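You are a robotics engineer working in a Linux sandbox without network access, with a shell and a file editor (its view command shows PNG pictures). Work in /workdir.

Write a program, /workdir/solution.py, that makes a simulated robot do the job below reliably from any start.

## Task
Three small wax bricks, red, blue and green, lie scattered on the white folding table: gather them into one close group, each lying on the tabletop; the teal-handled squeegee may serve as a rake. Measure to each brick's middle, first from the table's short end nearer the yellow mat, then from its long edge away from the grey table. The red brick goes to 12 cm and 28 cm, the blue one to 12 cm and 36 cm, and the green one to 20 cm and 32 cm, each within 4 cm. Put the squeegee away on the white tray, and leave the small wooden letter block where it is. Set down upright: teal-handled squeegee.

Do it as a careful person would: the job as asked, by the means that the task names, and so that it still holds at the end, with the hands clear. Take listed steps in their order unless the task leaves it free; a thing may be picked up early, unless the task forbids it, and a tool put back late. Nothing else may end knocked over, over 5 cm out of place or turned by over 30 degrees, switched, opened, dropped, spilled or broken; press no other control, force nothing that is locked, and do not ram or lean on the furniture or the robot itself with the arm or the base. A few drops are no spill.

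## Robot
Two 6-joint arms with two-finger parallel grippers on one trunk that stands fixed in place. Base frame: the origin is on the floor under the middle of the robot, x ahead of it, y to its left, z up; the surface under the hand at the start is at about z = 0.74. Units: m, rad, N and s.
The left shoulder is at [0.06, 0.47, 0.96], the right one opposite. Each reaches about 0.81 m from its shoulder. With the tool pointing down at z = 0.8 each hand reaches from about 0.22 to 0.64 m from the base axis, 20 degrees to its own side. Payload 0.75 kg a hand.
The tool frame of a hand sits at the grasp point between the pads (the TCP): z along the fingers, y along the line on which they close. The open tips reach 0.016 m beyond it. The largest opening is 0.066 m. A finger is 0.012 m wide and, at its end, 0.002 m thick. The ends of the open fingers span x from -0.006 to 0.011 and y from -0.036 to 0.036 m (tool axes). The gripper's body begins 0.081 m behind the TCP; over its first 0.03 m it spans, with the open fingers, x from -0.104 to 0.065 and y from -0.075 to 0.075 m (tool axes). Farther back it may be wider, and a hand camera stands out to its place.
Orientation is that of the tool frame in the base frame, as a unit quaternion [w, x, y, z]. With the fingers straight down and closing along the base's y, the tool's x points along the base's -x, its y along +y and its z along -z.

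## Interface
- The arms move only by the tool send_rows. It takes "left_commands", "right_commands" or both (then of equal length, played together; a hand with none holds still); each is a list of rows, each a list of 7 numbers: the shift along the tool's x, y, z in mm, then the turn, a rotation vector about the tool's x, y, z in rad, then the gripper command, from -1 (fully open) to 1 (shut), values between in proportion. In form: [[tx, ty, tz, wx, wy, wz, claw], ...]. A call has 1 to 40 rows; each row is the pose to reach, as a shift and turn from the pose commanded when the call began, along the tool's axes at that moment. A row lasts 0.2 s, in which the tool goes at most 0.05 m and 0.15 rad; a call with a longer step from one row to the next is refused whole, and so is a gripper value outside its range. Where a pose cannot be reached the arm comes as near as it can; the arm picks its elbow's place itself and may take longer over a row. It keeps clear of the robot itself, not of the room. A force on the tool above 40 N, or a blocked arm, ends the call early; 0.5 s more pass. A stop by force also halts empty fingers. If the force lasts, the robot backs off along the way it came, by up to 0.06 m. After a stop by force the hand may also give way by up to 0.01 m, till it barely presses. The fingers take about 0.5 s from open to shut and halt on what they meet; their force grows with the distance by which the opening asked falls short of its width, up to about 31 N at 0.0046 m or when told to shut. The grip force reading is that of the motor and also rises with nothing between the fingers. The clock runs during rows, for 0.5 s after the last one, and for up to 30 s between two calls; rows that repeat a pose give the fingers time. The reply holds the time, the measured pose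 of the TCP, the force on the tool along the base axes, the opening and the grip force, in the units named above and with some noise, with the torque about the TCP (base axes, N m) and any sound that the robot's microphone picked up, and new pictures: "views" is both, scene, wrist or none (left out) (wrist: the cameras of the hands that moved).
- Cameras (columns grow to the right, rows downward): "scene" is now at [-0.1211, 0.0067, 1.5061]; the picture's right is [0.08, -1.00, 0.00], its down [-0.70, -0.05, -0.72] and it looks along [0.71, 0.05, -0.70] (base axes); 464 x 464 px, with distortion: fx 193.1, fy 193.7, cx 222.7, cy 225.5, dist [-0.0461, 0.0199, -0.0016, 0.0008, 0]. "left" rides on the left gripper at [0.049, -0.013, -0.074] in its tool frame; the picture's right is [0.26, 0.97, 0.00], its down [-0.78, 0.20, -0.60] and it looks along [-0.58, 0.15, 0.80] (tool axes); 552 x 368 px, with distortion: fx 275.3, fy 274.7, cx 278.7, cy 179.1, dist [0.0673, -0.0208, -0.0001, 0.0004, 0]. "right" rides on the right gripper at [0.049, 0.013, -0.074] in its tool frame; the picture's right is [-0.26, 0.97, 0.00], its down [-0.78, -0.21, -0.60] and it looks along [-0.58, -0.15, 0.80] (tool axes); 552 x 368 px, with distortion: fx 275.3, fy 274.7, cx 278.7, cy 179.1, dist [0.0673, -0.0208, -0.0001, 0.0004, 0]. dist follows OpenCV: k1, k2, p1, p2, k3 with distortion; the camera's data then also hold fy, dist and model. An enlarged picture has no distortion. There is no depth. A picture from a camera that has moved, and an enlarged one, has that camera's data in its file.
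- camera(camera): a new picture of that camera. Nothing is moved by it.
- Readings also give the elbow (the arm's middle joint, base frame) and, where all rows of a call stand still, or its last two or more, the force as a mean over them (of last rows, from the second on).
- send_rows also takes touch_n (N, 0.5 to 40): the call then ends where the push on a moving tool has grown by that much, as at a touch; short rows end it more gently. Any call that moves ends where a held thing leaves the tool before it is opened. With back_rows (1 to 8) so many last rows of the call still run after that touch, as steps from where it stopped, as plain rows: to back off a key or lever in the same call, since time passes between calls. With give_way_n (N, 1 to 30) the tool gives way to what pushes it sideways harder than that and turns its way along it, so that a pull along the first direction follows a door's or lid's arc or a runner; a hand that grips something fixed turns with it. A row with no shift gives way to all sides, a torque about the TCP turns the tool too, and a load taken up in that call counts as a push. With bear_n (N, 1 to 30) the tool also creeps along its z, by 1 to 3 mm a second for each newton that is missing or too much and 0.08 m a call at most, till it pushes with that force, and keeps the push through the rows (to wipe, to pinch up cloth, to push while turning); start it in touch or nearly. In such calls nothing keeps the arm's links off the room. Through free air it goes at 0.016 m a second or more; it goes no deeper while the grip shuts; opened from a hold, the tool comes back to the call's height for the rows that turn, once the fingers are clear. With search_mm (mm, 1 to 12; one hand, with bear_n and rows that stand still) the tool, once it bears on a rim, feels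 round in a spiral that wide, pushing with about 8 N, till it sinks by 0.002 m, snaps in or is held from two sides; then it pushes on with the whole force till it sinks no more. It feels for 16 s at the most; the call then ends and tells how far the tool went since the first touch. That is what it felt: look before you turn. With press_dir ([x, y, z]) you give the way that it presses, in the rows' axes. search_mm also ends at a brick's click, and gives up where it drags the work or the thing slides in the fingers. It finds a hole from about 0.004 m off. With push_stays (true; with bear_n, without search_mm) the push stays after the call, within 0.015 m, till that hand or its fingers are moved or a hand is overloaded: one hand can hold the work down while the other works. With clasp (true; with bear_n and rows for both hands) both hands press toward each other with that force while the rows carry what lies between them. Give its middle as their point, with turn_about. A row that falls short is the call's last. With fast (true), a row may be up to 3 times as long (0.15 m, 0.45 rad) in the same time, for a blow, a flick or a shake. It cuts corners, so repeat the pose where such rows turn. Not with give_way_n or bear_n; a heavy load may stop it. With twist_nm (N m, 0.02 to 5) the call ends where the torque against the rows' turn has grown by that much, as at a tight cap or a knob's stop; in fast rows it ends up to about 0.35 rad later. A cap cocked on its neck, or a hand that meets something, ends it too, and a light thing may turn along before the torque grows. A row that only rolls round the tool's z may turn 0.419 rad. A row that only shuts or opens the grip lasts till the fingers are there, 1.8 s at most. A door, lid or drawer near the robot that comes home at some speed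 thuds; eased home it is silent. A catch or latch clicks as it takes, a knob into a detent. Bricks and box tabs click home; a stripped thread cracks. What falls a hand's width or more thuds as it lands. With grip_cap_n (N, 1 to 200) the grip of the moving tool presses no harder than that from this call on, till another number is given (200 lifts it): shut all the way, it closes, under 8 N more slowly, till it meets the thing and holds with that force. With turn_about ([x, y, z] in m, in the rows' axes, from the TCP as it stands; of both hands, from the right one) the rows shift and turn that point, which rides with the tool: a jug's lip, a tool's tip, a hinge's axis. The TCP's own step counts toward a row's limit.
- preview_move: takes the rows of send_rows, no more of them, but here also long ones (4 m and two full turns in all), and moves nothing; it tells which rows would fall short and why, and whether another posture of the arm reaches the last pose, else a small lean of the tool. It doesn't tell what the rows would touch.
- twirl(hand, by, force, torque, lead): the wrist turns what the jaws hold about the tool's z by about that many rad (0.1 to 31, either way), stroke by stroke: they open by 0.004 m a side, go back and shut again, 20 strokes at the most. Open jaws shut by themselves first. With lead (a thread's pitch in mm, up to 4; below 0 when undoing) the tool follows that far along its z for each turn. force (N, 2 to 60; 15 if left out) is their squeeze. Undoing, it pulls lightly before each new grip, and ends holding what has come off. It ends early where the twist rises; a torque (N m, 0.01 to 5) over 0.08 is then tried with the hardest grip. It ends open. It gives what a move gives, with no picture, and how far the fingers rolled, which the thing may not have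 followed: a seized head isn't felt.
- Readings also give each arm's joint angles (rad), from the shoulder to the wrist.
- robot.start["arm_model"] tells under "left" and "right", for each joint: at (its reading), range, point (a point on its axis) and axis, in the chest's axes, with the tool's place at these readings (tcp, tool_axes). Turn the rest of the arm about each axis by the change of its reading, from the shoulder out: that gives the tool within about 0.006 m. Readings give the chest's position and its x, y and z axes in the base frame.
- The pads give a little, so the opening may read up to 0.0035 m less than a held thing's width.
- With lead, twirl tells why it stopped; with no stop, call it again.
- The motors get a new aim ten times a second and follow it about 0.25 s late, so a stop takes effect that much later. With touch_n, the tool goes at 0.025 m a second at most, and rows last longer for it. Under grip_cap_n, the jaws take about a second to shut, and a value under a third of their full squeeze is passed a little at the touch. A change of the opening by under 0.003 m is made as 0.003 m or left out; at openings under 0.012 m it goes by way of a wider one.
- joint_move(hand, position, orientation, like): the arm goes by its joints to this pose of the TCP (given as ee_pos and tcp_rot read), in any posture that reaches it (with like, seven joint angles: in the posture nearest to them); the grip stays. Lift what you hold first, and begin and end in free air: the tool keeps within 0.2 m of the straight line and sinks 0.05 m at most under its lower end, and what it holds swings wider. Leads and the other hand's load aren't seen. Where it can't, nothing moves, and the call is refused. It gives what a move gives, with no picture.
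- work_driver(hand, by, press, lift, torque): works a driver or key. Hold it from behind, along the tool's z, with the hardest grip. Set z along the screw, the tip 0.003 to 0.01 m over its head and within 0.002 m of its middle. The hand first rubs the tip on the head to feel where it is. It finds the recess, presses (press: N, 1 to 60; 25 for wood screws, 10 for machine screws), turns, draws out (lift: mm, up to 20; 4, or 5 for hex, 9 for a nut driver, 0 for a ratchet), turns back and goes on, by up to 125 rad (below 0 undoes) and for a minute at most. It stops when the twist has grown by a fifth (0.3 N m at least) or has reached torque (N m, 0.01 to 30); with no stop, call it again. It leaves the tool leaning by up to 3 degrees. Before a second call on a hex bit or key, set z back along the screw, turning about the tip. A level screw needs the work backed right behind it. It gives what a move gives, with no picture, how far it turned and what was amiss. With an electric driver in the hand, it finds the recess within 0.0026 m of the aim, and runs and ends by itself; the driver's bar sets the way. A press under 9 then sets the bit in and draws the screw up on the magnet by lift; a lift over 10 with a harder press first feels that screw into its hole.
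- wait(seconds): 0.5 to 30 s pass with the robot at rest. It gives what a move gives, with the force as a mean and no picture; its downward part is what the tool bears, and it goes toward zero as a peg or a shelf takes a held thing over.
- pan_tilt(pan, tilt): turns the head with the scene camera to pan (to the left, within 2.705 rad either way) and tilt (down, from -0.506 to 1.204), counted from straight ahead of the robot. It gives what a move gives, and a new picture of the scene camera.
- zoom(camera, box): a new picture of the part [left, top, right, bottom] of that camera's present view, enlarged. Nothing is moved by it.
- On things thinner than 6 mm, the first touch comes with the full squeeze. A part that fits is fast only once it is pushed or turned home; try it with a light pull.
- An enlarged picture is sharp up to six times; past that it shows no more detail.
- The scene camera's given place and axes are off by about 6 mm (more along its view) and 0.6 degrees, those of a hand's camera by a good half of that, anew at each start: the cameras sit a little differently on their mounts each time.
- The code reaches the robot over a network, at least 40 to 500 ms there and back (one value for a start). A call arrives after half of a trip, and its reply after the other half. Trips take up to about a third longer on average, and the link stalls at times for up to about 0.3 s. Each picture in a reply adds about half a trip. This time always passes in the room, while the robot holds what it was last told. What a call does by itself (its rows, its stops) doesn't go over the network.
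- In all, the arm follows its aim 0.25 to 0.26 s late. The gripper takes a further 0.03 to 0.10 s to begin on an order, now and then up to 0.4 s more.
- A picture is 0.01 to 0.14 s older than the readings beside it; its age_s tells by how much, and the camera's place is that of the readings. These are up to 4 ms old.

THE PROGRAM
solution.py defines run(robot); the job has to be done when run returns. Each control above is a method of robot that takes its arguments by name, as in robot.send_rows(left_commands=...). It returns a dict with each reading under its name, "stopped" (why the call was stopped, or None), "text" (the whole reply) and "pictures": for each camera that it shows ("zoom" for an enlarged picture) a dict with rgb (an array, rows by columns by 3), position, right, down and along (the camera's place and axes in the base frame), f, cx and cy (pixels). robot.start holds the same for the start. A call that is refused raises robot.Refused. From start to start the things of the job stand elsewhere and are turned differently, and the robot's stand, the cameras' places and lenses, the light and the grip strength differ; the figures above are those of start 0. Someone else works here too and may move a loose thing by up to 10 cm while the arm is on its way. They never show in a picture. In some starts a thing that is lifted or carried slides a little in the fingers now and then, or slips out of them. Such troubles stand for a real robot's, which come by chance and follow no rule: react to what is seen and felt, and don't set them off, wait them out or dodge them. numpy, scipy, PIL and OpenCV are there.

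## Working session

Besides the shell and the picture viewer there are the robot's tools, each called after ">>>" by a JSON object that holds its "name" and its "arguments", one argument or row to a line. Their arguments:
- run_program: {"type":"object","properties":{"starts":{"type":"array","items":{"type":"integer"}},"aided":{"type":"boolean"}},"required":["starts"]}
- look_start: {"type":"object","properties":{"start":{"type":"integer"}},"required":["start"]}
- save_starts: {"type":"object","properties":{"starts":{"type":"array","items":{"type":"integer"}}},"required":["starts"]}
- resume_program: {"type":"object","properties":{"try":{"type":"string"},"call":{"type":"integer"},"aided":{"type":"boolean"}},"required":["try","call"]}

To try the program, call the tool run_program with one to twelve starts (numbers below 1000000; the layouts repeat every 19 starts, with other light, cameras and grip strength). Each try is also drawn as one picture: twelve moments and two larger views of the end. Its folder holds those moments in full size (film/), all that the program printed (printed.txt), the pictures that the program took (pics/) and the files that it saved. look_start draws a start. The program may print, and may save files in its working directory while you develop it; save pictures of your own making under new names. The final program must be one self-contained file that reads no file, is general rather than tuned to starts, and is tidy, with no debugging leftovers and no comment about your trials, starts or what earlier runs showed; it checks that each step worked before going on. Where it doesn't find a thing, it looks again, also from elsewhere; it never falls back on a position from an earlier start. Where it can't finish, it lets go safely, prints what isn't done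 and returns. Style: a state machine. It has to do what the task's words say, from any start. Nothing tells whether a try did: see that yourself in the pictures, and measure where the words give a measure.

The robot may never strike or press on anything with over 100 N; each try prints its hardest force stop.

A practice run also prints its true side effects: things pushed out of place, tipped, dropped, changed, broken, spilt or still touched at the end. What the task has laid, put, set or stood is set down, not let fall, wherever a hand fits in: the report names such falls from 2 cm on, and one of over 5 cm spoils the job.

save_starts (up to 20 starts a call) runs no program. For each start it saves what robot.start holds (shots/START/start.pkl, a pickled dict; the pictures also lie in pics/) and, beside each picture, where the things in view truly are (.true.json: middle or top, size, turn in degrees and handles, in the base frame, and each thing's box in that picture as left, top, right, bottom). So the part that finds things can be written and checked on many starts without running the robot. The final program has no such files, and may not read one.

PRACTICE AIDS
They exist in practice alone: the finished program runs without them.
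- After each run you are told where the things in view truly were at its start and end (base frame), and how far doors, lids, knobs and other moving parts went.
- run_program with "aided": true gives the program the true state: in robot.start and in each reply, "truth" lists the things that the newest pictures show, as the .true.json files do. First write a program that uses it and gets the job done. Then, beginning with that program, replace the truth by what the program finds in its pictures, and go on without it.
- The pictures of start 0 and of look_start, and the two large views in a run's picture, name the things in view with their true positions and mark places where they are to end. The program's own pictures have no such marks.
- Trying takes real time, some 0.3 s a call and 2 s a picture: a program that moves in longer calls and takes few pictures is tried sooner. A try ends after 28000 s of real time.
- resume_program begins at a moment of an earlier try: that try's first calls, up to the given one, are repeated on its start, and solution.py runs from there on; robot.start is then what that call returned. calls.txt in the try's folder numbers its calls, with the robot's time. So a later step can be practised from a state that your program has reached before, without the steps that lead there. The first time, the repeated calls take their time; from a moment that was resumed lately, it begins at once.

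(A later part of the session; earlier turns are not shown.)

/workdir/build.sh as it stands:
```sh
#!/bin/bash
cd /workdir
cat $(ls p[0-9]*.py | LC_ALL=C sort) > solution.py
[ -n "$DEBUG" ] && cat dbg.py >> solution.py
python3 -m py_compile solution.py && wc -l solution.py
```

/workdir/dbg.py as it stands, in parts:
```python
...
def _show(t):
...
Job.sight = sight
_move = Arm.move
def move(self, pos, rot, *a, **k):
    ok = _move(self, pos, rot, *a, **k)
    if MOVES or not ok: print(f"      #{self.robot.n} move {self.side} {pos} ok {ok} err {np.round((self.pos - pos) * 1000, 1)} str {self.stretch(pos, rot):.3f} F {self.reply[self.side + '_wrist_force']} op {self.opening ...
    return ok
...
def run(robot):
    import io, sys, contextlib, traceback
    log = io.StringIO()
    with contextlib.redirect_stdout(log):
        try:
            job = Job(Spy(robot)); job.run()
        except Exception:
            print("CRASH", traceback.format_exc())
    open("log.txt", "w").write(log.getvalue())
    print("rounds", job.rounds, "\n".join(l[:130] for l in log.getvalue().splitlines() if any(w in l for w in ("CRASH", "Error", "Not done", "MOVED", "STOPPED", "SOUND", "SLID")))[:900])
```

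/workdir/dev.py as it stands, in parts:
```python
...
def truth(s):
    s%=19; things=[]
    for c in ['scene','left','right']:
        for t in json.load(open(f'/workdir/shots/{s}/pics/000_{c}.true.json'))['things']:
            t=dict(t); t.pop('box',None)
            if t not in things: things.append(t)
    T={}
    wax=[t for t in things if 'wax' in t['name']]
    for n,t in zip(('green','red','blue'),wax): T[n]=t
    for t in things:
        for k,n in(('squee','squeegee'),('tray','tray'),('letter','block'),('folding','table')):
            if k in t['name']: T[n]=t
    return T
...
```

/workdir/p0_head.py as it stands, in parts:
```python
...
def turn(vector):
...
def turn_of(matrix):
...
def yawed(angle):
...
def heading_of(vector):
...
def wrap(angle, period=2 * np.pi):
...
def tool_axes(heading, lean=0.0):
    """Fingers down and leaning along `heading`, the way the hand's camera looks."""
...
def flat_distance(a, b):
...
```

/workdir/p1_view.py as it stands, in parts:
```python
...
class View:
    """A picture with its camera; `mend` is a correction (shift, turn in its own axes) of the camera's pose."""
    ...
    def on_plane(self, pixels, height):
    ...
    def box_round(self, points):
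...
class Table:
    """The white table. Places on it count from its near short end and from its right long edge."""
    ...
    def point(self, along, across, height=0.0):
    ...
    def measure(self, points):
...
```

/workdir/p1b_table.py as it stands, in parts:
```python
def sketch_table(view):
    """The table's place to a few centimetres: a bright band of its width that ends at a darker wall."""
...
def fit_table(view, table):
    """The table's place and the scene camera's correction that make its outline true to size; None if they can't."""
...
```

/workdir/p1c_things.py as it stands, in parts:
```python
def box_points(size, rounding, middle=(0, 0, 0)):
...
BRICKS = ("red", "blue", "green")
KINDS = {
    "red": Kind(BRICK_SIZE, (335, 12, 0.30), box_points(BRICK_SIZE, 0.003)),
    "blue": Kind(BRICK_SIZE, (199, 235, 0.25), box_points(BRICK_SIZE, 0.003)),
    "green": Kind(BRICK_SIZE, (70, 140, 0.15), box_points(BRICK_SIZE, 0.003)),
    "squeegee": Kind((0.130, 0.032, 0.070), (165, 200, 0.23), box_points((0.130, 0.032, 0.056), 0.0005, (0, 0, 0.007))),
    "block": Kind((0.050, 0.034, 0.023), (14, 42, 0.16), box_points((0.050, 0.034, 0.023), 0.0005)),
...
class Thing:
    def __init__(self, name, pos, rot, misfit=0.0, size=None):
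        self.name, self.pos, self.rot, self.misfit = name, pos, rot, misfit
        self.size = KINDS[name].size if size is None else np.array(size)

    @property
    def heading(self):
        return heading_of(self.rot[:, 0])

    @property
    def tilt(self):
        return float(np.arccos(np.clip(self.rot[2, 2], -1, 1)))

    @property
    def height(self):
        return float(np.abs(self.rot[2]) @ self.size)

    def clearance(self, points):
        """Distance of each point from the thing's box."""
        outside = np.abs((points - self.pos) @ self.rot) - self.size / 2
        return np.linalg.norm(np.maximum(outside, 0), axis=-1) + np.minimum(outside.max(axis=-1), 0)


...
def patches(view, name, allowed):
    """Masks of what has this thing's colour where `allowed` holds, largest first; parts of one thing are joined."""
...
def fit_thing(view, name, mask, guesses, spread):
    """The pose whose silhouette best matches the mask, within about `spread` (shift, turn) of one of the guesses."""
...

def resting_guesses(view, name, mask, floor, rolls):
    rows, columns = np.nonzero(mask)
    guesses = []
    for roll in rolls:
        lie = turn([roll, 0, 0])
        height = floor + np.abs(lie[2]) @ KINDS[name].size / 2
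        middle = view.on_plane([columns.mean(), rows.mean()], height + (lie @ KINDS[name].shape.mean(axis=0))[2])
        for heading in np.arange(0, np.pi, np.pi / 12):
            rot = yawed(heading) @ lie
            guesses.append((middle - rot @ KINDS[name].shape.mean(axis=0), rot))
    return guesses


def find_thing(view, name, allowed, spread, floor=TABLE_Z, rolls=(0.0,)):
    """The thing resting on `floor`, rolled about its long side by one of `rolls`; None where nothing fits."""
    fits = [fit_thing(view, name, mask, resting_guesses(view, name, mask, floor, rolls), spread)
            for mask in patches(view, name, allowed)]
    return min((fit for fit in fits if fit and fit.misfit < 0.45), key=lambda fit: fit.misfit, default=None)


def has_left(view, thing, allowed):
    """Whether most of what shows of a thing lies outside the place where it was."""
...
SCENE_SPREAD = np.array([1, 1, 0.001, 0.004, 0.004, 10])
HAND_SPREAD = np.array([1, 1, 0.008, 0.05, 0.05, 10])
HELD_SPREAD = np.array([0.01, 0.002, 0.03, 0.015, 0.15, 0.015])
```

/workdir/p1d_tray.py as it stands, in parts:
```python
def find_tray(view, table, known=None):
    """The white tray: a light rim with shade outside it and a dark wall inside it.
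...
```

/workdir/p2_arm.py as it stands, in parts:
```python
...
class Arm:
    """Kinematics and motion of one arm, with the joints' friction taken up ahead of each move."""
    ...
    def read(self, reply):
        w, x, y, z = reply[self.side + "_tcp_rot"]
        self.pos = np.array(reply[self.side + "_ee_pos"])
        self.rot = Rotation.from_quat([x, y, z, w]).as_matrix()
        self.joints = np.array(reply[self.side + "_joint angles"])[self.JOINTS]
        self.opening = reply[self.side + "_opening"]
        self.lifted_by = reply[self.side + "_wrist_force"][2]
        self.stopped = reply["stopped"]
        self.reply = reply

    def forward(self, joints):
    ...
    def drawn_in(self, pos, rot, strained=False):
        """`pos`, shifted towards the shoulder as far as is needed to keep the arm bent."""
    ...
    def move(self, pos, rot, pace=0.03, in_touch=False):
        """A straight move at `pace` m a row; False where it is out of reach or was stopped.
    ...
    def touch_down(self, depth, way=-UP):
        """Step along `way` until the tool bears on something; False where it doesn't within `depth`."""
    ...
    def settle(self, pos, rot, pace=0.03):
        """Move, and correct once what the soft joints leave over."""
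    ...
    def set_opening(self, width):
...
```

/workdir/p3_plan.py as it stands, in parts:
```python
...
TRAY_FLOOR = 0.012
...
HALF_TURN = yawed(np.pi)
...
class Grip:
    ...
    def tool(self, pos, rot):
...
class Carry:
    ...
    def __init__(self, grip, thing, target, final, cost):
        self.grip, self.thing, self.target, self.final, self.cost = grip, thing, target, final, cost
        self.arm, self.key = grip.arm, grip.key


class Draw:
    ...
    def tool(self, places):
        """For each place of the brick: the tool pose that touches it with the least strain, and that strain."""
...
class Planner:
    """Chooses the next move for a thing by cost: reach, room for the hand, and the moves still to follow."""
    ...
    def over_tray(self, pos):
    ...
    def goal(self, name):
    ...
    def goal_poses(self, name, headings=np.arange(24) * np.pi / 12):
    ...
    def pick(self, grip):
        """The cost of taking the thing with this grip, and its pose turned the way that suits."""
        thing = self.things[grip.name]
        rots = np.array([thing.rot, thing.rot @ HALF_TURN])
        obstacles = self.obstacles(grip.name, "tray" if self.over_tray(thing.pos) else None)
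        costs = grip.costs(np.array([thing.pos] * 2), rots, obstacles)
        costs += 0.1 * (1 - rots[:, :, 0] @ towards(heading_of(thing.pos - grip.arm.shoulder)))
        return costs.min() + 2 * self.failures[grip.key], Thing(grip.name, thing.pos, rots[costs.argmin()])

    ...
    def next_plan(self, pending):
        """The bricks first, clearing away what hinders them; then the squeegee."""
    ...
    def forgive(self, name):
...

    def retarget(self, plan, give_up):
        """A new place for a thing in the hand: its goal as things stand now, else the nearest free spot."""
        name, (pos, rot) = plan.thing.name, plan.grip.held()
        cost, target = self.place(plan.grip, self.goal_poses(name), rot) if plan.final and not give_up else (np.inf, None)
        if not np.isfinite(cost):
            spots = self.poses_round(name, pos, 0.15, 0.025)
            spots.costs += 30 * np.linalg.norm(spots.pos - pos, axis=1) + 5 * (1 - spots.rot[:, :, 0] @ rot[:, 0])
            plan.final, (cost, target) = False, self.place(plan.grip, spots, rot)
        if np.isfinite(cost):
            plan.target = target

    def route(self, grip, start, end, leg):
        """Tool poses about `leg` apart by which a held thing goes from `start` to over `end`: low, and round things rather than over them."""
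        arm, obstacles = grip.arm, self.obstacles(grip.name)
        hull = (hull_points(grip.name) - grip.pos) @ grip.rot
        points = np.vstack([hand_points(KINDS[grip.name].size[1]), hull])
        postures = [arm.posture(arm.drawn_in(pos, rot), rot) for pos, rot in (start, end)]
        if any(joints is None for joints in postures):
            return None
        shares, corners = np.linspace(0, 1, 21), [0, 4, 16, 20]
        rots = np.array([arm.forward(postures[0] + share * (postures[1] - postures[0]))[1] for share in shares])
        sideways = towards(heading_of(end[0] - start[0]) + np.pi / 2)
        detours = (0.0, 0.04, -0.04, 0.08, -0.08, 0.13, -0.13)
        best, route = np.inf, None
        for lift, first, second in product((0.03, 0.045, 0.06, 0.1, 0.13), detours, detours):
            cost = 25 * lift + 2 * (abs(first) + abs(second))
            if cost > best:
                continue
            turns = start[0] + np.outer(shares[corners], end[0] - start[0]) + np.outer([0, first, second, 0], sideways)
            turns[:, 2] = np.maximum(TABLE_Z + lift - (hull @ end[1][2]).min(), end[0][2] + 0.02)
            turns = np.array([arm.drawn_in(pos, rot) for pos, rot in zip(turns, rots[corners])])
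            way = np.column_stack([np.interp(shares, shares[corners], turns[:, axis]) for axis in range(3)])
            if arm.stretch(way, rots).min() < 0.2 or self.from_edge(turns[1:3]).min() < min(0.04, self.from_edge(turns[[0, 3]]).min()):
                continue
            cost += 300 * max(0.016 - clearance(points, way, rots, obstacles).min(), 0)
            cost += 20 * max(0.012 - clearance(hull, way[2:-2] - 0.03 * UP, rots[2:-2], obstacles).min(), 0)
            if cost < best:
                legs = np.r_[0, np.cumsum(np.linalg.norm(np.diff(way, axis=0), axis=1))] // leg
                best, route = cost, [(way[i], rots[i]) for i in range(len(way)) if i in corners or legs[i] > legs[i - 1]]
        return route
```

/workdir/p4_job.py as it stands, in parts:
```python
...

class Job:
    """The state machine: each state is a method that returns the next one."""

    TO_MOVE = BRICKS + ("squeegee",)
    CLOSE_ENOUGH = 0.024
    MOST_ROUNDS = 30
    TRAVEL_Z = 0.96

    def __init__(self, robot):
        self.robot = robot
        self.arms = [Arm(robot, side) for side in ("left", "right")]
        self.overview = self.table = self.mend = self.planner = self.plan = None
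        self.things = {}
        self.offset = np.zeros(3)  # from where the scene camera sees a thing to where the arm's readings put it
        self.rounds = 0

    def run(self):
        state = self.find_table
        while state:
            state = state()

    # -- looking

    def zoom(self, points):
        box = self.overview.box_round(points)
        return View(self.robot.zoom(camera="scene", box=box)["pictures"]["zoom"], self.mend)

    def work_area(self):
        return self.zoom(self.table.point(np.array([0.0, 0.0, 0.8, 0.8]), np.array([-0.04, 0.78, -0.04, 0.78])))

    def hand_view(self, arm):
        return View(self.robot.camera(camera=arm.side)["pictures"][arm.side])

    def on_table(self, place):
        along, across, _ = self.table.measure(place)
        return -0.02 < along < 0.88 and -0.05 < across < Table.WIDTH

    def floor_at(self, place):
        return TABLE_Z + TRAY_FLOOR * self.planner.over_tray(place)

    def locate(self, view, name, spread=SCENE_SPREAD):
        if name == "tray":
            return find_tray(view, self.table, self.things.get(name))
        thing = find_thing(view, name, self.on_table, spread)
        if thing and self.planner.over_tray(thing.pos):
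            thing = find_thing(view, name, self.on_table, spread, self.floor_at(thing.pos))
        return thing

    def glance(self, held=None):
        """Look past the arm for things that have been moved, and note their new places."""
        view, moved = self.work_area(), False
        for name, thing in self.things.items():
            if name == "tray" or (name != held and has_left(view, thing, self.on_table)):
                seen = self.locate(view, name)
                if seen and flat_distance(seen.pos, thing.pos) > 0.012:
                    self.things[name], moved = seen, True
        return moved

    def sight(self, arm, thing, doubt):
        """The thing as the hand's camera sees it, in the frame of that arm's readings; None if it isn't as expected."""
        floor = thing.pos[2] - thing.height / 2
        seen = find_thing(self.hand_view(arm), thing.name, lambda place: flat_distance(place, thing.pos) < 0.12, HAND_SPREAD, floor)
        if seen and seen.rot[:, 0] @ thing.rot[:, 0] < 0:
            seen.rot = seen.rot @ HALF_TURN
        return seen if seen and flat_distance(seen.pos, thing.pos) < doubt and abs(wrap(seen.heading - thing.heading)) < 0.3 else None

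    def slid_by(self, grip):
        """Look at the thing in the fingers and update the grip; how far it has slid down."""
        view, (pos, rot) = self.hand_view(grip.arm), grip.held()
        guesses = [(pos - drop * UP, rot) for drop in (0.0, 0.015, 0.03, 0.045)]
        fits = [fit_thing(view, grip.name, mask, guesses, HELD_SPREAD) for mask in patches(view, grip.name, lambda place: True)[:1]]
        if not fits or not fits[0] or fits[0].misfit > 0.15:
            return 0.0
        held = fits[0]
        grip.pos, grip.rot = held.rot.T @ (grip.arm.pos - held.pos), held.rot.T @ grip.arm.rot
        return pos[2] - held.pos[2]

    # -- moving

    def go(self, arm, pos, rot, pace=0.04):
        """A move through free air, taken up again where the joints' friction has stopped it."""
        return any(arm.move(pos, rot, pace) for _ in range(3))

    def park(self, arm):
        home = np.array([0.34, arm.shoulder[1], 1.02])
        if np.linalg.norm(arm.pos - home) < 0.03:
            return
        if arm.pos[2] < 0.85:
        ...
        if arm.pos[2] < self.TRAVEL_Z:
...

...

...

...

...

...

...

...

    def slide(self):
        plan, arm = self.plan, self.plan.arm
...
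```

```bash
cd /workdir && cp my/solution_010.py solution.py; ls runs/011_start39/pics; python3 -c "
import cv2,glob,numpy as np,pickle
L=[cv2.imread(f) for f in sorted(glob.glob('runs/011_start39/pics/*zoom*.png'))][:1]
for n in (235,190):
    p=pickle.load(open(f'runs/010_start39/pic{n}.pkl','rb'))['pictures']['zoom']['rgb'][...,::-1]
    L.append(cv2.resize(p[170:290,90:210],(600,600),interpolation=cv2.INTER_CUBIC))
cv2.imwrite('my/a.png',np.hstack([cv2.resize(i,(600,600)) for i in L]))
"
```

```text
269_zoom.json
269_zoom.png
270_left.json
270_left.png
273_zoom.json
273_zoom.png
274_left.json
274_left.png
276_zoom.json
276_zoom.png
277_left.json
277_left.png
```

View /workdir/my/a.png

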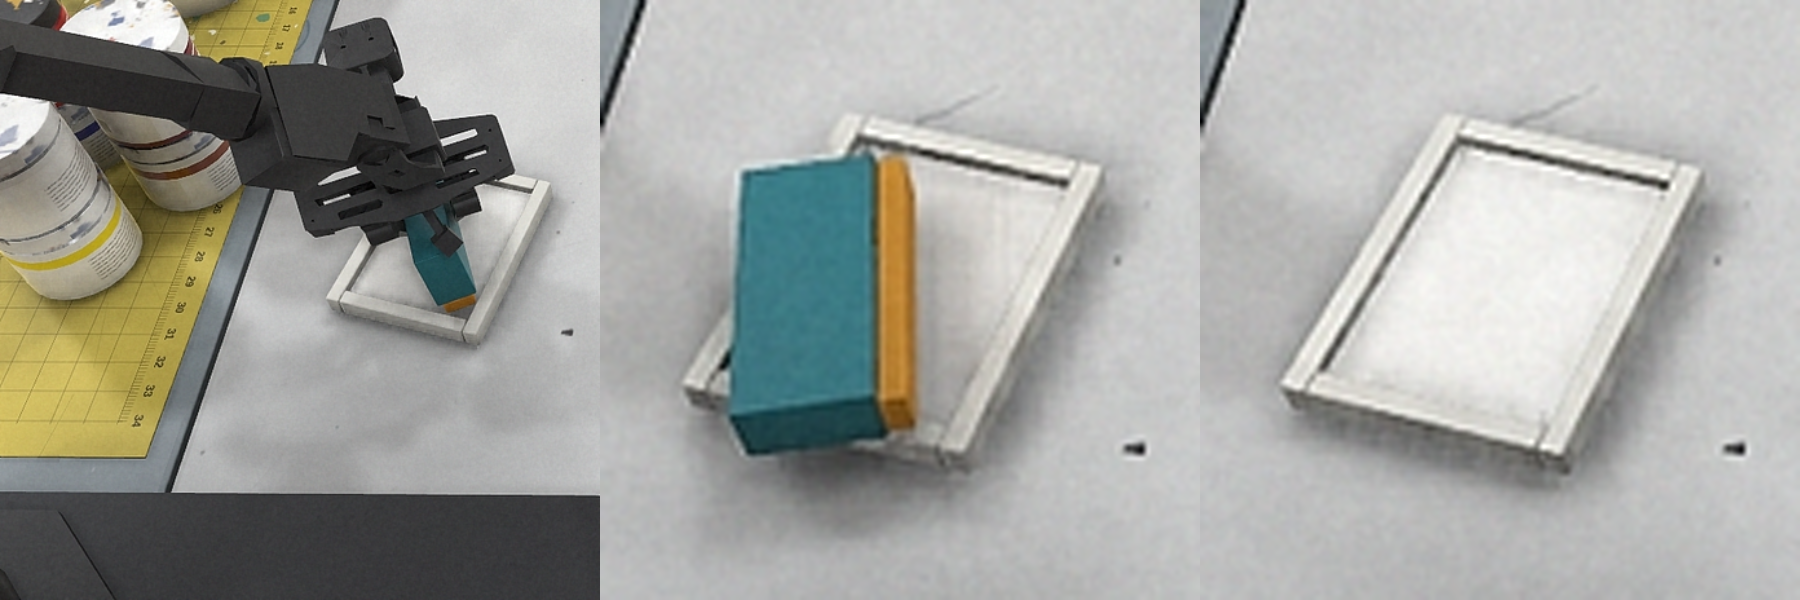

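```bash
cd /workdir && cat dev.py; cat runs/011_start39/pics/269_zoom.json; cat > t1.py <<'EOF'
from dev import *
import json,pickle
st=pickle.load(open('runs/010_start39/pic224.pkl','rb'))['state']
mend=st[3]; table=Table(*st[4][0][:2],heading_of(st[4][1][:,0])); tgt=st[5]
print(tgt[0], st[2]['tray'][0])
for n in (269,273,276):
    p=json.load(open(f'runs/011_start39/pics/{n}_zoom.json')); p['rgb']=cv2.imread(f'runs/011_start39/pics/{n}_zoom.png')[...,::-1]
    v=View(p,mend)
    tray=find_tray(v,table,Thing('tray',*st[2]['tray']))
    m=patches(v,'squeegee',lambda p:True)[0]
    t=fit_thing(v,'squeegee',m,[tgt],np.array([0.02,0.02,0.002,0.08,0.03,0.1]))
    foot=t.pos-0.035*t.rot[:,2]
    print(n,'tray',tray and (tray.pos,np.degrees(tray.heading),tray.misfit),'sq',t.pos,np.degrees(t.heading),np.degrees(t.rot[:2,2]),t.misfit,'foot-tray',(foot-tray.pos)*1000)
EOF
python3 t1.py
```

```text
import json,pickle,glob,os,sys
src=''.join(open(f).read() for f in sorted(glob.glob('/workdir/p[0-9]*.py')))
exec(compile(src,'all.py','exec'))
np.set_printoptions(precision=1,suppress=True,linewidth=200)
def truth(s):
    s%=19; things=[]
    for c in ['scene','left','right']:
        for t in json.load(open(f'/workdir/shots/{s}/pics/000_{c}.true.json'))['things']:
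            t=dict(t); t.pop('box',None)
            if t not in things: things.append(t)
    T={}
    wax=[t for t in things if 'wax' in t['name']]
    for n,t in zip(('green','red','blue'),wax): T[n]=t
    for t in things:
        for k,n in(('squee','squeegee'),('tray','tray'),('letter','block'),('folding','table')):
            if k in t['name']: T[n]=t
    return T
def true_table(s):
    t=truth(s)['table']['top']; return Table(t[0]-0.91,t[1]-0.37,0)
DS=[19,20,21,23,26,27,28,32,33,36]
def data(s): return pickle.load(open(f'/workdir/runs/006_start{s}/data.pkl','rb'))
{"position": [-0.1282, -0.0001, 1.4954], "right": [0.0002, -1.0, -0.0001], "down": [-0.784, -0.0001, -0.6208], "along": [0.6208, 0.0002, -0.784], "f": 870.2, "cx": 566.4, "cy": 164.2, "age_s": 0.111}[0.4 0.3 0.8] [0.4 0.3 0.7]
269 tray (array([0.4, 0.2, 0.7]), np.float64(164.75383821015953), np.float32(-0.71986043)) sq [0.4 0.3 0.8] 21.663125657034147 [-1.4  4. ] 0.03355704697986577 foot-tray [-4.   0.6  3. ]
273 tray (array([0.4, 0.2, 0.7]), np.float64(164.75383821015953), np.float32(-0.63832426)) sq [0.4 0.3 0.8] 20.84520012337629 [-3.7 10.5] 0.028383381324557796 foot-tray [-5.2 -1.2  3.7]
276 tray (array([0.4, 0.2, 0.7]), np.float64(164.75383821015953), np.float32(-0.6404352)) sq [0.4 0.3 0.8] 20.767855825967214 [-4.8 13.4] 0.028990963855421686 foot-tray [-6.3 -1.7  4.2]
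```

```bash
cd /workdir
python3 - <<'EOF'
import re
s=open('p4_job.py').read()
head=s[:s.index('class Job:')]
body='''class Job:
    """The state machine: each state is a method that returns the next one."""

    TO_MOVE = BRICKS + ("squeegee",)
    TO_FIND = ("tray", "block") + TO_MOVE
    MOST_ATTEMPTS, MOST_SEARCHES, MOST_DETOURS = 10, 6, 3
    TRAVEL_Z = 0.96

    def __init__(self, robot):
        self.robot = robot
        self.arms = [Arm(robot, side) for side in ("left", "right")]
        self.overview = self.table = self.mend = self.planner = self.plan = None
        self.things = {}
        self.offset = np.zeros(3)  # from where the scene camera sees a thing to where the arm's readings put it
        self.attempts, self.searches = Counter(), Counter()

    def run(self):
        state = self.find_table
        while state:
            state = state()

    # -- looking

    def zoom(self, points):
        box = self.overview.box_round(points)
        return View(self.robot.zoom(camera="scene", box=box)["pictures"]["zoom"], self.mend)

    def work_area(self):
        return self.zoom(self.table.point(np.array([0.0, 0.0, 0.8, 0.8]), np.array([-0.04, 0.78, -0.04, 0.78])))

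    def close_up(self, place):
        return self.zoom(place + box_points((0.3, 0.3, 0.08), 0.0))

    def hand_view(self, arm):
        return View(self.robot.camera(camera=arm.side)["pictures"][arm.side])

    def other_views(self):
        """Close-ups of the table, then the hands' cameras looking across it from either side."""
        for along, across in product((0.2, 0.45, 0.7), (0.12, 0.37, 0.62)):
            yield self.close_up(self.table.point(along, across)), SCENE_SPREAD
        for arm in self.arms:
            side = np.sign(arm.shoulder[1])
            for x, y, heading in ((0.28, 0.3, -1.5), (0.42, 0.25, -1.0), (0.35, 0.2, 0.0)):
                if self.go(arm, np.array([x, side * y, self.TRAVEL_Z + 0.02]), tool_axes(side * heading)):
                    yield self.hand_view(arm), HAND_SPREAD
            self.park(arm)

    def on_table(self, place):
        along, across, _ = self.table.measure(place)
        return -0.02 < along < 0.88 and -0.05 < across < Table.WIDTH

    def locate(self, view, name, spread=SCENE_SPREAD):
        if name == "tray":
            return find_tray(view, self.table, self.things.get(name))
        thing = find_thing(view, name, self.on_table, spread)
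        if thing and self.planner.over_tray(thing.pos):
            thing = find_thing(view, name, self.on_table, spread, TABLE_Z + TRAY_FLOOR)
        return thing

    def missing(self):
        return [name for name in self.TO_FIND if name not in self.things and self.searches[name] < self.MOST_SEARCHES]

    def glance(self, held=None):
        """Look past the arm for things that have been moved, and note their new places."""
        view, moved = self.work_area(), False
        for name, thing in self.things.items():
            if name == "tray" or (name != held and has_left(view, thing, self.on_table)):
                seen = self.locate(view, name)
                if seen and flat_distance(seen.pos, thing.pos) > 0.012:
                    self.things[name], moved = seen, True
        return moved

    def sight(self, arm, thing, doubt):
        """The thing as the hand's camera sees it, in the frame of that arm's readings; None if it isn't as expected."""
        floor = thing.pos[2] - thing.height / 2
        seen = find_thing(self.hand_view(arm), thing.name, lambda place: flat_distance(place, thing.pos) < 0.12, HAND_SPREAD, floor)
        if seen and seen.rot[:, 0] @ thing.rot[:, 0] < 0:
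            seen.rot = seen.rot @ HALF_TURN
        return seen if seen and flat_distance(seen.pos, thing.pos) < doubt and abs(wrap(seen.heading - thing.heading)) < 0.3 else None

    def slid_by(self, grip):
        """Look at the thing in the fingers and update the grip; how far it has slid down."""
        pos, rot = grip.held()
        held = refit(self.hand_view(grip.arm), grip.name, [(pos - drop * UP, rot) for drop in (0, 0.015, 0.03, 0.045)], HELD_SPREAD)
        if not held:
            return 0.0
        grip.pos, grip.rot = held.rot.T @ (grip.arm.pos - held.pos), held.rot.T @ grip.arm.rot
        return pos[2] - held.pos[2]

    def as_set_down(self):
        """The thing between the fingers as the scene camera sees it, or None."""
        target = self.plan.target
        return refit(self.close_up(target.pos), target.name, [(target.pos + 0.003 * UP, target.rot)], SET_DOWN_SPREAD)

    # -- moving

    def go(self, arm, pos, rot, pace=0.04):
        """A move through free air, taken up again where the joints' friction has stopped it."""
        return any(arm.move(pos, rot, pace) for _ in range(3))

    def park(self, arm):
        home = np.array([0.34, arm.shoulder[1], 1.02])
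        if np.linalg.norm(arm.pos - home) < 0.03:
            return
        if arm.pos[2] < 0.85:
            self.go(arm, arm.drawn_in(arm.pos - 0.03 * arm.rot[:, 2] + 0.05 * UP, arm.rot), arm.rot, 0.025)
        if arm.pos[2] < self.TRAVEL_Z:
            rot = tool_axes(heading_of(-arm.rot[:, 0]))
            self.go(arm, arm.drawn_in(np.r_[arm.pos[:2], self.TRAVEL_Z], rot), rot)
        arm.claw = -1.0
        self.go(arm, home, tool_axes(0.0))

    def hover(self, arm, pos, rot):
        """From the parked pose to a pose over the table."""
        upright = tool_axes(heading_of(-rot[:, 0]))
        return (self.go(arm, arm.drawn_in(np.r_[pos[:2], self.TRAVEL_Z], upright), upright)
                and self.go(arm, arm.drawn_in(pos, rot), rot))

    def holding(self):
        return -0.006 < self.plan.arm.opening - self.plan.thing.size[1] < 0.004

    def done(self, name):
        thing = self.things.get(name)
        if not thing or thing.tipped or (name == "squeegee" and "tray" not in self.things):
            return False
        return flat_distance(thing.pos, self.planner.goal(name)) < (0.024 if name in BRICKS else 0.012)

    # -- states

    def find_table(self):
        for arm in self.arms:
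            self.park(arm)
        for pan, tilt in ((0.0, 0.9), (0.1, 0.8), (-0.1, 0.95)):
            self.overview = View(self.robot.pan_tilt(pan=pan, tilt=tilt)["pictures"]["scene"])
            sketch = sketch_table(self.overview)
            corners = sketch and sketch.point(np.array([-0.05, -0.05, 2.1, 2.1]), np.array([-0.06, 0.8, -0.06, 0.8]))
            fit = sketch and fit_table(self.zoom(corners), sketch)
            if fit:
                self.table, self.mend = fit
                self.planner = Planner(self.arms, self.table, self.things)
                return self.survey
        return self.finish

    def survey(self):
        for arm in self.arms:
            self.park(arm)
        view = self.work_area()
        for name in self.TO_FIND:
            before, seen = self.things.get(name), self.locate(view, name)
            if before and seen and flat_distance(before.pos, seen.pos) > 0.02:
                self.planner.forgive(name)
            if seen:
                self.things[name] = seen
            elif name != "block":
                self.things.pop(name, None)
        return self.search if self.missing() else self.choose

    def search(self):
        for view, spread in self.other_views():
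            for name in self.missing():
                seen = self.locate(view, name, spread)
                if seen:
                    self.things[name] = seen
            if not self.missing():
                break
        self.searches.update(self.missing() * 3)
        for arm in self.arms:
            self.park(arm)
        return self.choose

    def choose(self):
        pending = [name for name in self.TO_MOVE if name in self.things and not self.done(name) and self.attempts[name] < self.MOST_ATTEMPTS]
        self.plan = self.planner.next_plan(pending)
        if not self.plan:
            return self.finish
        self.attempts[self.plan.thing.name] += 1
        self.planner.failures[self.plan.key] += 1
        return self.reach if isinstance(self.plan, Carry) else self.touch

    def reach(self):
        """Bring the open fingers round the thing, steering by the hand's camera."""
        grip, arm, thing = self.plan.grip, self.plan.arm, self.plan.thing
        far, near = (0.12, 0.075) if thing.name == "squeegee" else (0.10, 0.045)
        pos, rot = grip.tool(thing.pos, thing.rot)
        if not self.hover(arm, pos - far * rot[:, 2], rot) or self.glance():
            return self.survey
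        for back, doubt in ((near, 0.05), (0.012, 0.02)):
            thing = self.sight(arm, thing, doubt)
            if not thing:
                return self.survey
            pos, rot = grip.tool(thing.pos, thing.rot)
            if not arm.settle(arm.drawn_in(pos - back * rot[:, 2], rot, strained=True), rot, 0.02):
                return self.survey
        if arm.touch_down(0.012, rot[:, 2]):
            arm.move(arm.pos + 0.002 * UP, rot, in_touch=True)
        self.offset = (thing.pos - self.plan.thing.pos) * [1, 1, 0.5]
        return self.grip

    def grip(self):
        self.plan.arm.set_opening(0.0)
        if not self.holding():
            return self.let_go
        self.slid_by(self.plan.grip)
        return self.carry

    def carry(self):
        plan, grip, arm = self.plan, self.plan.grip, self.plan.arm
        watched, may_divert = grip.name == "squeegee", plan.detours < self.MOST_DETOURS
        route = self.planner.route(grip, (arm.pos - self.offset, arm.rot), grip.tool(plan.target.pos, plan.target.rot), 0.04 if watched else 1)
        if route is None:
            return self.put_down_here
        for pos, rot in route:
            pos = arm.drawn_in(pos + self.offset, rot, strained=True)
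            any(arm.move(pos, rot, 0.02) or not self.holding() for _ in range(3))
            if not self.holding():
                return self.survey
            if watched and self.slid_by(grip) > 0.012 and may_divert:
                self.planner.retarget(plan, self.offset, give_up=True)
                return self.carry
        if self.glance(grip.name) and may_divert:
            self.planner.retarget(plan, self.offset, give_up=False)
            return self.carry
        return self.set_down

    def put_down_here(self):
        self.plan.arm.touch_down(0.15)
        return self.let_go

    def set_down(self):
        plan, arm = self.plan, self.plan.arm
        pos, rot = plan.grip.tool(plan.target.pos + self.offset, plan.target.rot)
        self.go(arm, arm.drawn_in(pos + 0.012 * UP, rot, strained=True), rot, 0.012)
        if self.holding():
            arm.touch_down(0.045)
        if not self.holding():
            return self.survey
        return self.centre if plan.final and plan.thing.name == "squeegee" else self.let_go

    def centre(self):
        """Shift the squeegee until its blade stands clear of the tray's rim."""
        arm = self.plan.arm
        for _ in range(3):
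            seen = self.as_set_down()
            if not seen:
                break
            shift = (self.things["tray"].pos - seen.foot) * [1, 1, 0]
            if np.linalg.norm(shift) < 0.004:
                break
            place, rot = arm.pos + 0.011 * UP, arm.aim[1]
            arm.move(place, rot, in_touch=True)
            arm.move(arm.drawn_in(arm.pos + shift, rot, strained=True), rot)
            arm.touch_down(0.03)
        return self.let_go

    def let_go(self):
        plan, arm = self.plan, self.plan.arm
        watched = plan.thing.name == "squeegee" and self.holding()
        arm.set_opening(plan.thing.size[1] + 0.022)
        seen = watched and plan.detours < self.MOST_DETOURS and self.as_set_down()
        if seen and seen.tilt > 0.16:
            plan.detours += 1
            arm.set_opening(0.0)
            return self.centre if plan.final else self.let_go
        arm.move(arm.pos - 0.008 * arm.rot[:, 2], arm.aim[1], 0.012, in_touch=True)
        return self.survey

    def touch(self):
        """Set the shut fingertips on a brick."""
        plan, arm, thing = self.plan, self.plan.arm, self.plan.thing
        (pos,), (rot,), _ = plan.tool(thing.pos[None])
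        if not self.hover(arm, pos - 0.09 * rot[:, 2], rot) or self.glance():
            return self.survey
        for back, height, doubt in ((0.04, 0.005, 0.05), (0.0, 0.01, 0.02)):
            thing = self.sight(arm, thing, doubt)
            if not thing:
                return self.survey
            (place,), (axes,), (strain,) = plan.tool(thing.pos[None])
            pos, rot = (place, axes) if np.isfinite(strain) else (thing.pos + plan.spot - rot @ plan.EDGE, rot)
            if not back:
                arm.set_opening(0.0)
            if not arm.move(arm.drawn_in(pos - back * rot[:, 2] + height * UP, rot, strained=True), rot, 0.02):
                return self.survey
        self.offset = thing.pos - plan.thing.pos
        return self.slide if arm.touch_down(0.03) else self.survey

'''
tail=s[s.index('    def slide(self):'):]
open('p4_job.py','w').write(head+body+tail)

s=open('p1c_things.py').read()
s=s.replace('''    @property
    def height(self):''','''    @property
    def tipped(self):
        return self.tilt > 0.7

    @property
    def foot(self):
        return self.pos - self.rot[:, 2] * self.size[2] / 2

    @property
    def height(self):''')
s=s.replace('''def find_thing(view, name, allowed, spread, floor=TABLE_Z, rolls=(0.0,)):
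    """The thing resting on `floor`, rolled about its long side by one of `rolls`; None where nothing fits."""
    fits = [fit_thing(view, name, mask, resting_guesses(view, name, mask, floor, rolls), spread)
            for mask in patches(view, name, allowed)]
    return min((fit for fit in fits if fit and fit.misfit < 0.45), key=lambda fit: fit.misfit, default=None)
''','''def find_thing(view, name, allowed, spread, floor=TABLE_Z):
    """The thing resting on `floor`, upright or, where that fits much better, on its side; None where nothing fits."""
    def best_fit(roll):
        fits = [fit_thing(view, name, mask, resting_guesses(view, name, mask, floor, roll), spread) for mask in masks]
        return min((fit for fit in fits if fit and fit.misfit < 0.45), key=lambda fit: fit.misfit, default=None)

    masks = patches(view, name, allowed)
    upright = best_fit(0.0)
    if upright and upright.misfit < 0.15:
        return upright
    lying = best_fit(np.pi / 2)
    return lying if lying and lying.misfit < (0.4 * upright.misfit if upright else 0.2) else upright


def refit(view, name, guesses, spread):
    """The thing near one of the guessed poses; None unless it fits well."""
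    fits = [fit_thing(view, name, mask, guesses, spread) for mask in patches(view, name, lambda place: True)[:1]]
    return next((fit for fit in fits if fit and fit.misfit < 0.15), None)
''')
s=s.replace('''def resting_guesses(view, name, mask, floor, rolls):
    rows, columns = np.nonzero(mask)
    guesses = []
    for roll in rolls:
        lie = turn([roll, 0, 0])
        height = floor + np.abs(lie[2]) @ KINDS[name].size / 2
        middle = view.on_plane([columns.mean(), rows.mean()], height + (lie @ KINDS[name].shape.mean(axis=0))[2])
        for heading in np.arange(0, np.pi, np.pi / 12):
            rot = yawed(heading) @ lie
            guesses.append((middle - rot @ KINDS[name].shape.mean(axis=0), rot))
    return guesses
''','''def resting_guesses(view, name, mask, floor, roll):
    rows, columns = np.nonzero(mask)
    lie, coloured_middle = turn([roll, 0, 0]), KINDS[name].shape.mean(axis=0)
    height = floor + np.abs(lie[2]) @ KINDS[name].size / 2
    middle = view.on_plane([columns.mean(), rows.mean()], height + (lie @ coloured_middle)[2])
    return [(middle - rot @ coloured_middle, rot) for rot in turn(np.outer(np.arange(12) * np.pi / 12, UP)) @ lie]
''')
s+='SET_DOWN_SPREAD = np.array([0.02, 0.02, 0.002, 0.1, 0.03, 0.1])\n'
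open('p1c_things.py','w').write(s)

s=open('p3_plan.py').read()
s=s.replace('''        self.arm, self.key = grip.arm, grip.key
''','''        self.arm, self.key, self.detours = grip.arm, grip.key, 0
''')
s=s.replace('''        thing = self.things[grip.name]
        rots = np.array''','''        thing = self.things[grip.name]
        if thing.tipped:
            return np.inf, thing
        rots = np.array''')
s=s.replace('''    def retarget(self, plan, give_up):
        """A new place for a thing in the hand: its goal as things stand now, else the nearest free spot."""
        name, (pos, rot) = plan.thing.name, plan.grip.held()
        cost, target = self.place(plan.grip, self.goal_poses(name), rot) if plan.final and not give_up else (np.inf, None)
''','''    def retarget(self, plan, offset, give_up):
        """A new place for a thing in the hand: its goal as things stand now, else the nearest free spot."""
        name, (pos, rot) = plan.thing.name, plan.grip.held()
        pos = pos - offset
        plan.detours += 1
        go_on = plan.final and (not give_up or flat_distance(pos, self.goal(name)) < 0.1)
        cost, target = self.place(plan.grip, self.goal_poses(name), rot) if go_on else (np.inf, None)
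''')
s=s.replace('''        arm, obstacles = grip.arm, self.obstacles(grip.name)
        hull = (hull''','''        if flat_distance(start[0], end[0]) < 0.02 and np.linalg.norm(turn_of(start[1].T @ end[1])) < 0.2:
            return []
        arm, obstacles = grip.arm, self.obstacles(grip.name)
        hull = (hull''')
open('p3_plan.py','w').write(s)

s=open('p2_arm.py').read()
s=s.replace("        self.reply = reply\n","")
open('p2_arm.py','w').write(s)

s=open('dbg.py').read()
s=s.replace("self.reply[self.side + '_wrist_force']","self.robot.last[self.side + '_wrist_force']")
s=s.replace('print("rounds", job.rounds,','print("attempts", dict(job.attempts),')
s=s.replace("_move = Arm.move",'''_asd = Job.as_set_down
def as_set_down(self):
    s = _asd(self); tr = {t["name"]: t for t in (self.robot.truth or [])}
    print(f"    #{self.robot.n} SEAT", _show(s), "" if s is None else f"foot-tray {(s.foot - self.things['tray'].pos)[:2] * 1000}")
    q, t = tr.get("teal-handled squeegee"), tr.get("gesso tray")
    if q and t: print("        TRUE", (np.array(q["centre"]) - t["centre"]) * 1000, "tilt", q.get("tilt"), "askew", (q["yaw"] - t["yaw"]) % 180 - 90)
    return s
Job.as_set_down = as_set_down
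_move = Arm.move''')
open('dbg.py','w').write(s)
EOF
grep -n "rolls" p*.py; DEBUG=1 ./build.sh
```

```text
1287 solution.py
```

>>> {"name": "run_program", "arguments": {
  "starts": [39,42,45,47],
  "aided": true
}}

```text
start 39: the program ran to its end; ended at 341 s after 226 calls; force stops 0; side effects: none; picture: runs/012_start39/film.png
truly, at the start (base frame, m): encaustic wax cake middle [0.589, 0.079, 0.749], turned 56.0 degrees; white folding table top [1.04, 0.05, 0.74], turned 180.0 degrees; encaustic wax cake middle [0.602, -0.242, 0.749], turned -164.0 degrees; encaustic wax cake middle [0.588, 0.256, 0.749], turned -50.0 degrees; teal-handled squeegee middle [0.515, -0.156, 0.775], turned 11.0 degrees; gesso tray middle [0.436, 0.255, 0.749], turned 75.0 degrees; paint jar lid middle [0.519, 0.488, 0.9], turned 114.0 degrees; paint jar middle [0.519, 0.488, 0.865], turned 114.0 degrees; paint jar lid middle [0.52, 0.488, 0.817], turned 105.0 degrees; paint jar middle [0.52, 0.488, 0.782], turned 105.0 degrees; paint jar lid middle [0.427, 0.555, 0.9], turned 114.0 degrees; paint jar middle [0.427, 0.555, 0.865], turned 114.0 degrees; paint jar lid middle [0.428, 0.555, 0.817], turned 105.0 degrees; paint jar middle [0.428, 0.555, 0.782], turned 105.0 degrees; wood type letter A middle [0.722, -0.13, 0.751], turned 180.0 degrees; paint jar lid middle [0.552, 0.602, 0.9], turned 114.0 degrees
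truly, at the end (base frame, m): encaustic wax cake middle [0.334, -0.01, 0.749], turned -42.0 degrees; white folding table top [1.04, 0.05, 0.74], turned 180.0 degrees; encaustic wax cake middle [0.253, -0.036, 0.749], turned -138.0 degrees; encaustic wax cake middle [0.239, 0.056, 0.749], turned -87.0 degrees; teal-handled squeegee middle [0.441, 0.251, 0.787], turned -159.0 degrees; gesso tray middle [0.438, 0.255, 0.749], turned 75.0 degrees; paint jar lid middle [0.427, 0.555, 0.9], turned 114.0 degrees; paint jar middle [0.427, 0.555, 0.865], turned 114.0 degrees; paint jar lid middle [0.519, 0.488, 0.9], turned 114.0 degrees; paint jar lid middle [0.428, 0.555, 0.817], turned 105.0 degrees; paint jar middle [0.519, 0.488, 0.865], turned 114.0 degrees; paint jar middle [0.428, 0.555, 0.782], turned 105.0 degrees; paint jar lid middle [0.52, 0.488, 0.817], turned 105.0 degrees; paint jar lid middle [0.552, 0.602, 0.9], turned 114.0 degrees; paint jar middle [0.552, 0.602, 0.865], turned 114.0 degrees; paint jar middle [0.52, 0.488, 0.782], turned 105.0 degrees
attempts {'red': 2, 'blue': 1, 'green': 1, 'squeegee': 2}    #23 STOPPED stopped in row 1 (right hand): the held thing left the tool; the commanded pose is now the measured one

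start 42: the program ran to its end; ended at 207 s after 186 calls; force stops 0; side effects: none; picture: runs/012_start42/film.png
truly, at the start (base frame, m): encaustic wax cake middle [0.595, -0.059, 0.749], turned 73.0 degrees; white folding table top [1.19, 0.1, 0.74], turned 180.0 degrees; encaustic wax cake middle [0.53, -0.153, 0.749], turned 166.0 degrees; encaustic wax cake middle [0.68, 0.16, 0.749], turned -69.0 degrees; teal-handled squeegee middle [0.393, -0.217, 0.775], turned 84.0 degrees; gesso tray middle [0.419, 0.294, 0.749], turned -144.0 degrees; wood type letter A middle [0.757, -0.08, 0.751], turned 180.0 degrees
truly, at the end (base frame, m): encaustic wax cake middle [0.48, 0.049, 0.749], turned 88.0 degrees; white folding table top [1.19, 0.1, 0.74], turned 180.0 degrees; encaustic wax cake middle [0.393, 0.013, 0.749], turned 164.0 degrees; encaustic wax cake middle [0.406, 0.111, 0.749], turned -88.0 degrees; teal-handled squeegee middle [0.42, 0.293, 0.787], turned 91.0 degrees; gesso tray middle [0.42, 0.293, 0.749], turned -144.0 degrees; paint jar lid middle [0.577, 0.605, 0.9], turned 114.0 degrees; paint jar middle [0.577, 0.605, 0.865], turned 114.0 degrees; paint jar lid middle [0.578, 0.605, 0.817], turned 105.0 degrees; paint jar lid middle [0.669, 0.538, 0.9], turned 114.0 degrees; paint jar middle [0.578, 0.605, 0.782], turned 105.0 degrees; paint jar middle [0.669, 0.538, 0.865], turned 114.0 degrees; paint jar lid middle [0.67, 0.538, 0.817], turned 105.0 degrees; paint jar middle [0.67, 0.538, 0.782], turned 105.0 degrees; paint jar lid middle [0.702, 0.652, 0.9], turned 114.0 degrees; paint jar lid middle [0.52, 0.8, 0.809], turned 160.0 degrees
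attempts {'red': 1, 'blue': 1, 'green': 1, 'squeegee': 2}

start 45: the program ran to its end; ended at 232 s after 186 calls; force stops 0; side effects: none; picture: runs/012_start45/film.png
truly, at the start (base frame, m): encaustic wax cake middle [0.691, -0.217, 0.749], turned 31.0 degrees; white folding table top [1.14, -0.15, 0.74], turned -180.0 degrees; encaustic wax cake middle [0.513, -0.461, 0.749], turned -74.0 degrees; encaustic wax cake middle [0.486, -0.052, 0.749], turned -125.0 degrees; teal-handled squeegee middle [0.297, -0.359, 0.775], turned -24.0 degrees; gesso tray middle [0.362, 0.144, 0.749], turned -6.0 degrees; wood type letter A middle [0.63, -0.309, 0.751], turned -180.0 degrees; paint jar lid middle [0.619, 0.288, 0.9], turned 114.0 degrees; paint jar lid middle [0.527, 0.355, 0.9], turned 114.0 degrees; paint jar middle [0.619, 0.288, 0.865], turned 114.0 degrees; paint jar middle [0.527, 0.355, 0.865], turned 114.0 degrees; paint jar lid middle [0.62, 0.288, 0.817], turned 105.0 degrees; paint jar lid middle [0.528, 0.355, 0.817], turned 105.0 degrees; paint jar middle [0.62, 0.288, 0.782], turned 105.0 degrees; paint jar middle [0.528, 0.355, 0.782], turned 105.0 degrees
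truly, at the end (base frame, m): encaustic wax cake middle [0.432, -0.208, 0.749], turned 45.0 degrees; white folding table top [1.14, -0.15, 0.74], turned -180.0 degrees; encaustic wax cake middle [0.344, -0.233, 0.749], turned -86.0 degrees; encaustic wax cake middle [0.351, -0.149, 0.749], turned -121.0 degrees; teal-handled squeegee middle [0.361, 0.146, 0.787], turned 50.0 degrees; gesso tray middle [0.363, 0.144, 0.749], turned -6.0 degrees; paint jar lid middle [0.527, 0.355, 0.9], turned 114.0 degrees; paint jar lid middle [0.47, 0.55, 0.809], turned 160.0 degrees; paint jar middle [0.527, 0.355, 0.865], turned 114.0 degrees; paint jar middle [0.47, 0.55, 0.778], turned 160.0 degrees; paint jar lid middle [0.528, 0.355, 0.817], turned 105.0 degrees; paint jar middle [0.528, 0.355, 0.782], turned 105.0 degrees; fluid paint bottle lid middle [0.57, 0.62, 0.847], turned -170.0 degrees; paint jar lid middle [0.652, 0.402, 0.9], turned 114.0 degrees; paint jar lid middle [0.619, 0.288, 0.9], turned 114.0 degrees; paint jar middle [0.652, 0.402, 0.865], turned 114.0 degrees
attempts {'red': 1, 'blue': 1, 'green': 1, 'squeegee': 2}

start 47: the program ran to its end; ended at 223 s after 195 calls; force stops 0; side effects: none; picture: runs/012_start47/film.png
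truly, at the start (base frame, m): encaustic wax cake middle [0.637, -0.081, 0.749], turned 95.0 degrees; white folding table top [1.24, -0.051, 0.74], turned 180.0 degrees; encaustic wax cake middle [0.461, -0.326, 0.749], turned -159.0 degrees; encaustic wax cake middle [0.659, 0.107, 0.749], turned -64.0 degrees; teal-handled squeegee middle [0.447, -0.214, 0.775], turned 174.0 degrees; gesso tray middle [0.396, 0.161, 0.749], turned 20.0 degrees; wood type letter A middle [0.73, -0.277, 0.751], turned 180.0 degrees
truly, at the end (base frame, m): encaustic wax cake middle [0.562, -0.111, 0.749], turned 96.0 degrees; white folding table top [1.24, -0.051, 0.74], turned 180.0 degrees; encaustic wax cake middle [0.472, -0.135, 0.749], turned -177.0 degrees; encaustic wax cake middle [0.484, -0.049, 0.749], turned -83.0 degrees; teal-handled squeegee middle [0.394, 0.159, 0.787], turned 142.0 degrees; gesso tray middle [0.396, 0.16, 0.749], turned 21.0 degrees; paint jar lid middle [0.627, 0.455, 0.9], turned 114.0 degrees; paint jar middle [0.627, 0.455, 0.865], turned 114.0 degrees; paint jar lid middle [0.628, 0.455, 0.817], turned 105.0 degrees; paint jar lid middle [0.57, 0.65, 0.809], turned 160.0 degrees; paint jar middle [0.628, 0.455, 0.782], turned 105.0 degrees; paint jar middle [0.57, 0.65, 0.778], turned 160.0 degrees; paint jar lid middle [0.719, 0.388, 0.9], turned 114.0 degrees; paint jar middle [0.719, 0.388, 0.865], turned 114.0 degrees; flat paint brush middle [0.37, 0.79, 0.745], turned -177.0 degrees; paint jar lid middle [0.752, 0.502, 0.9], turned 114.0 degrees
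attempts {'red': 1, 'blue': 2, 'green': 1, 'squeegee': 2}
```

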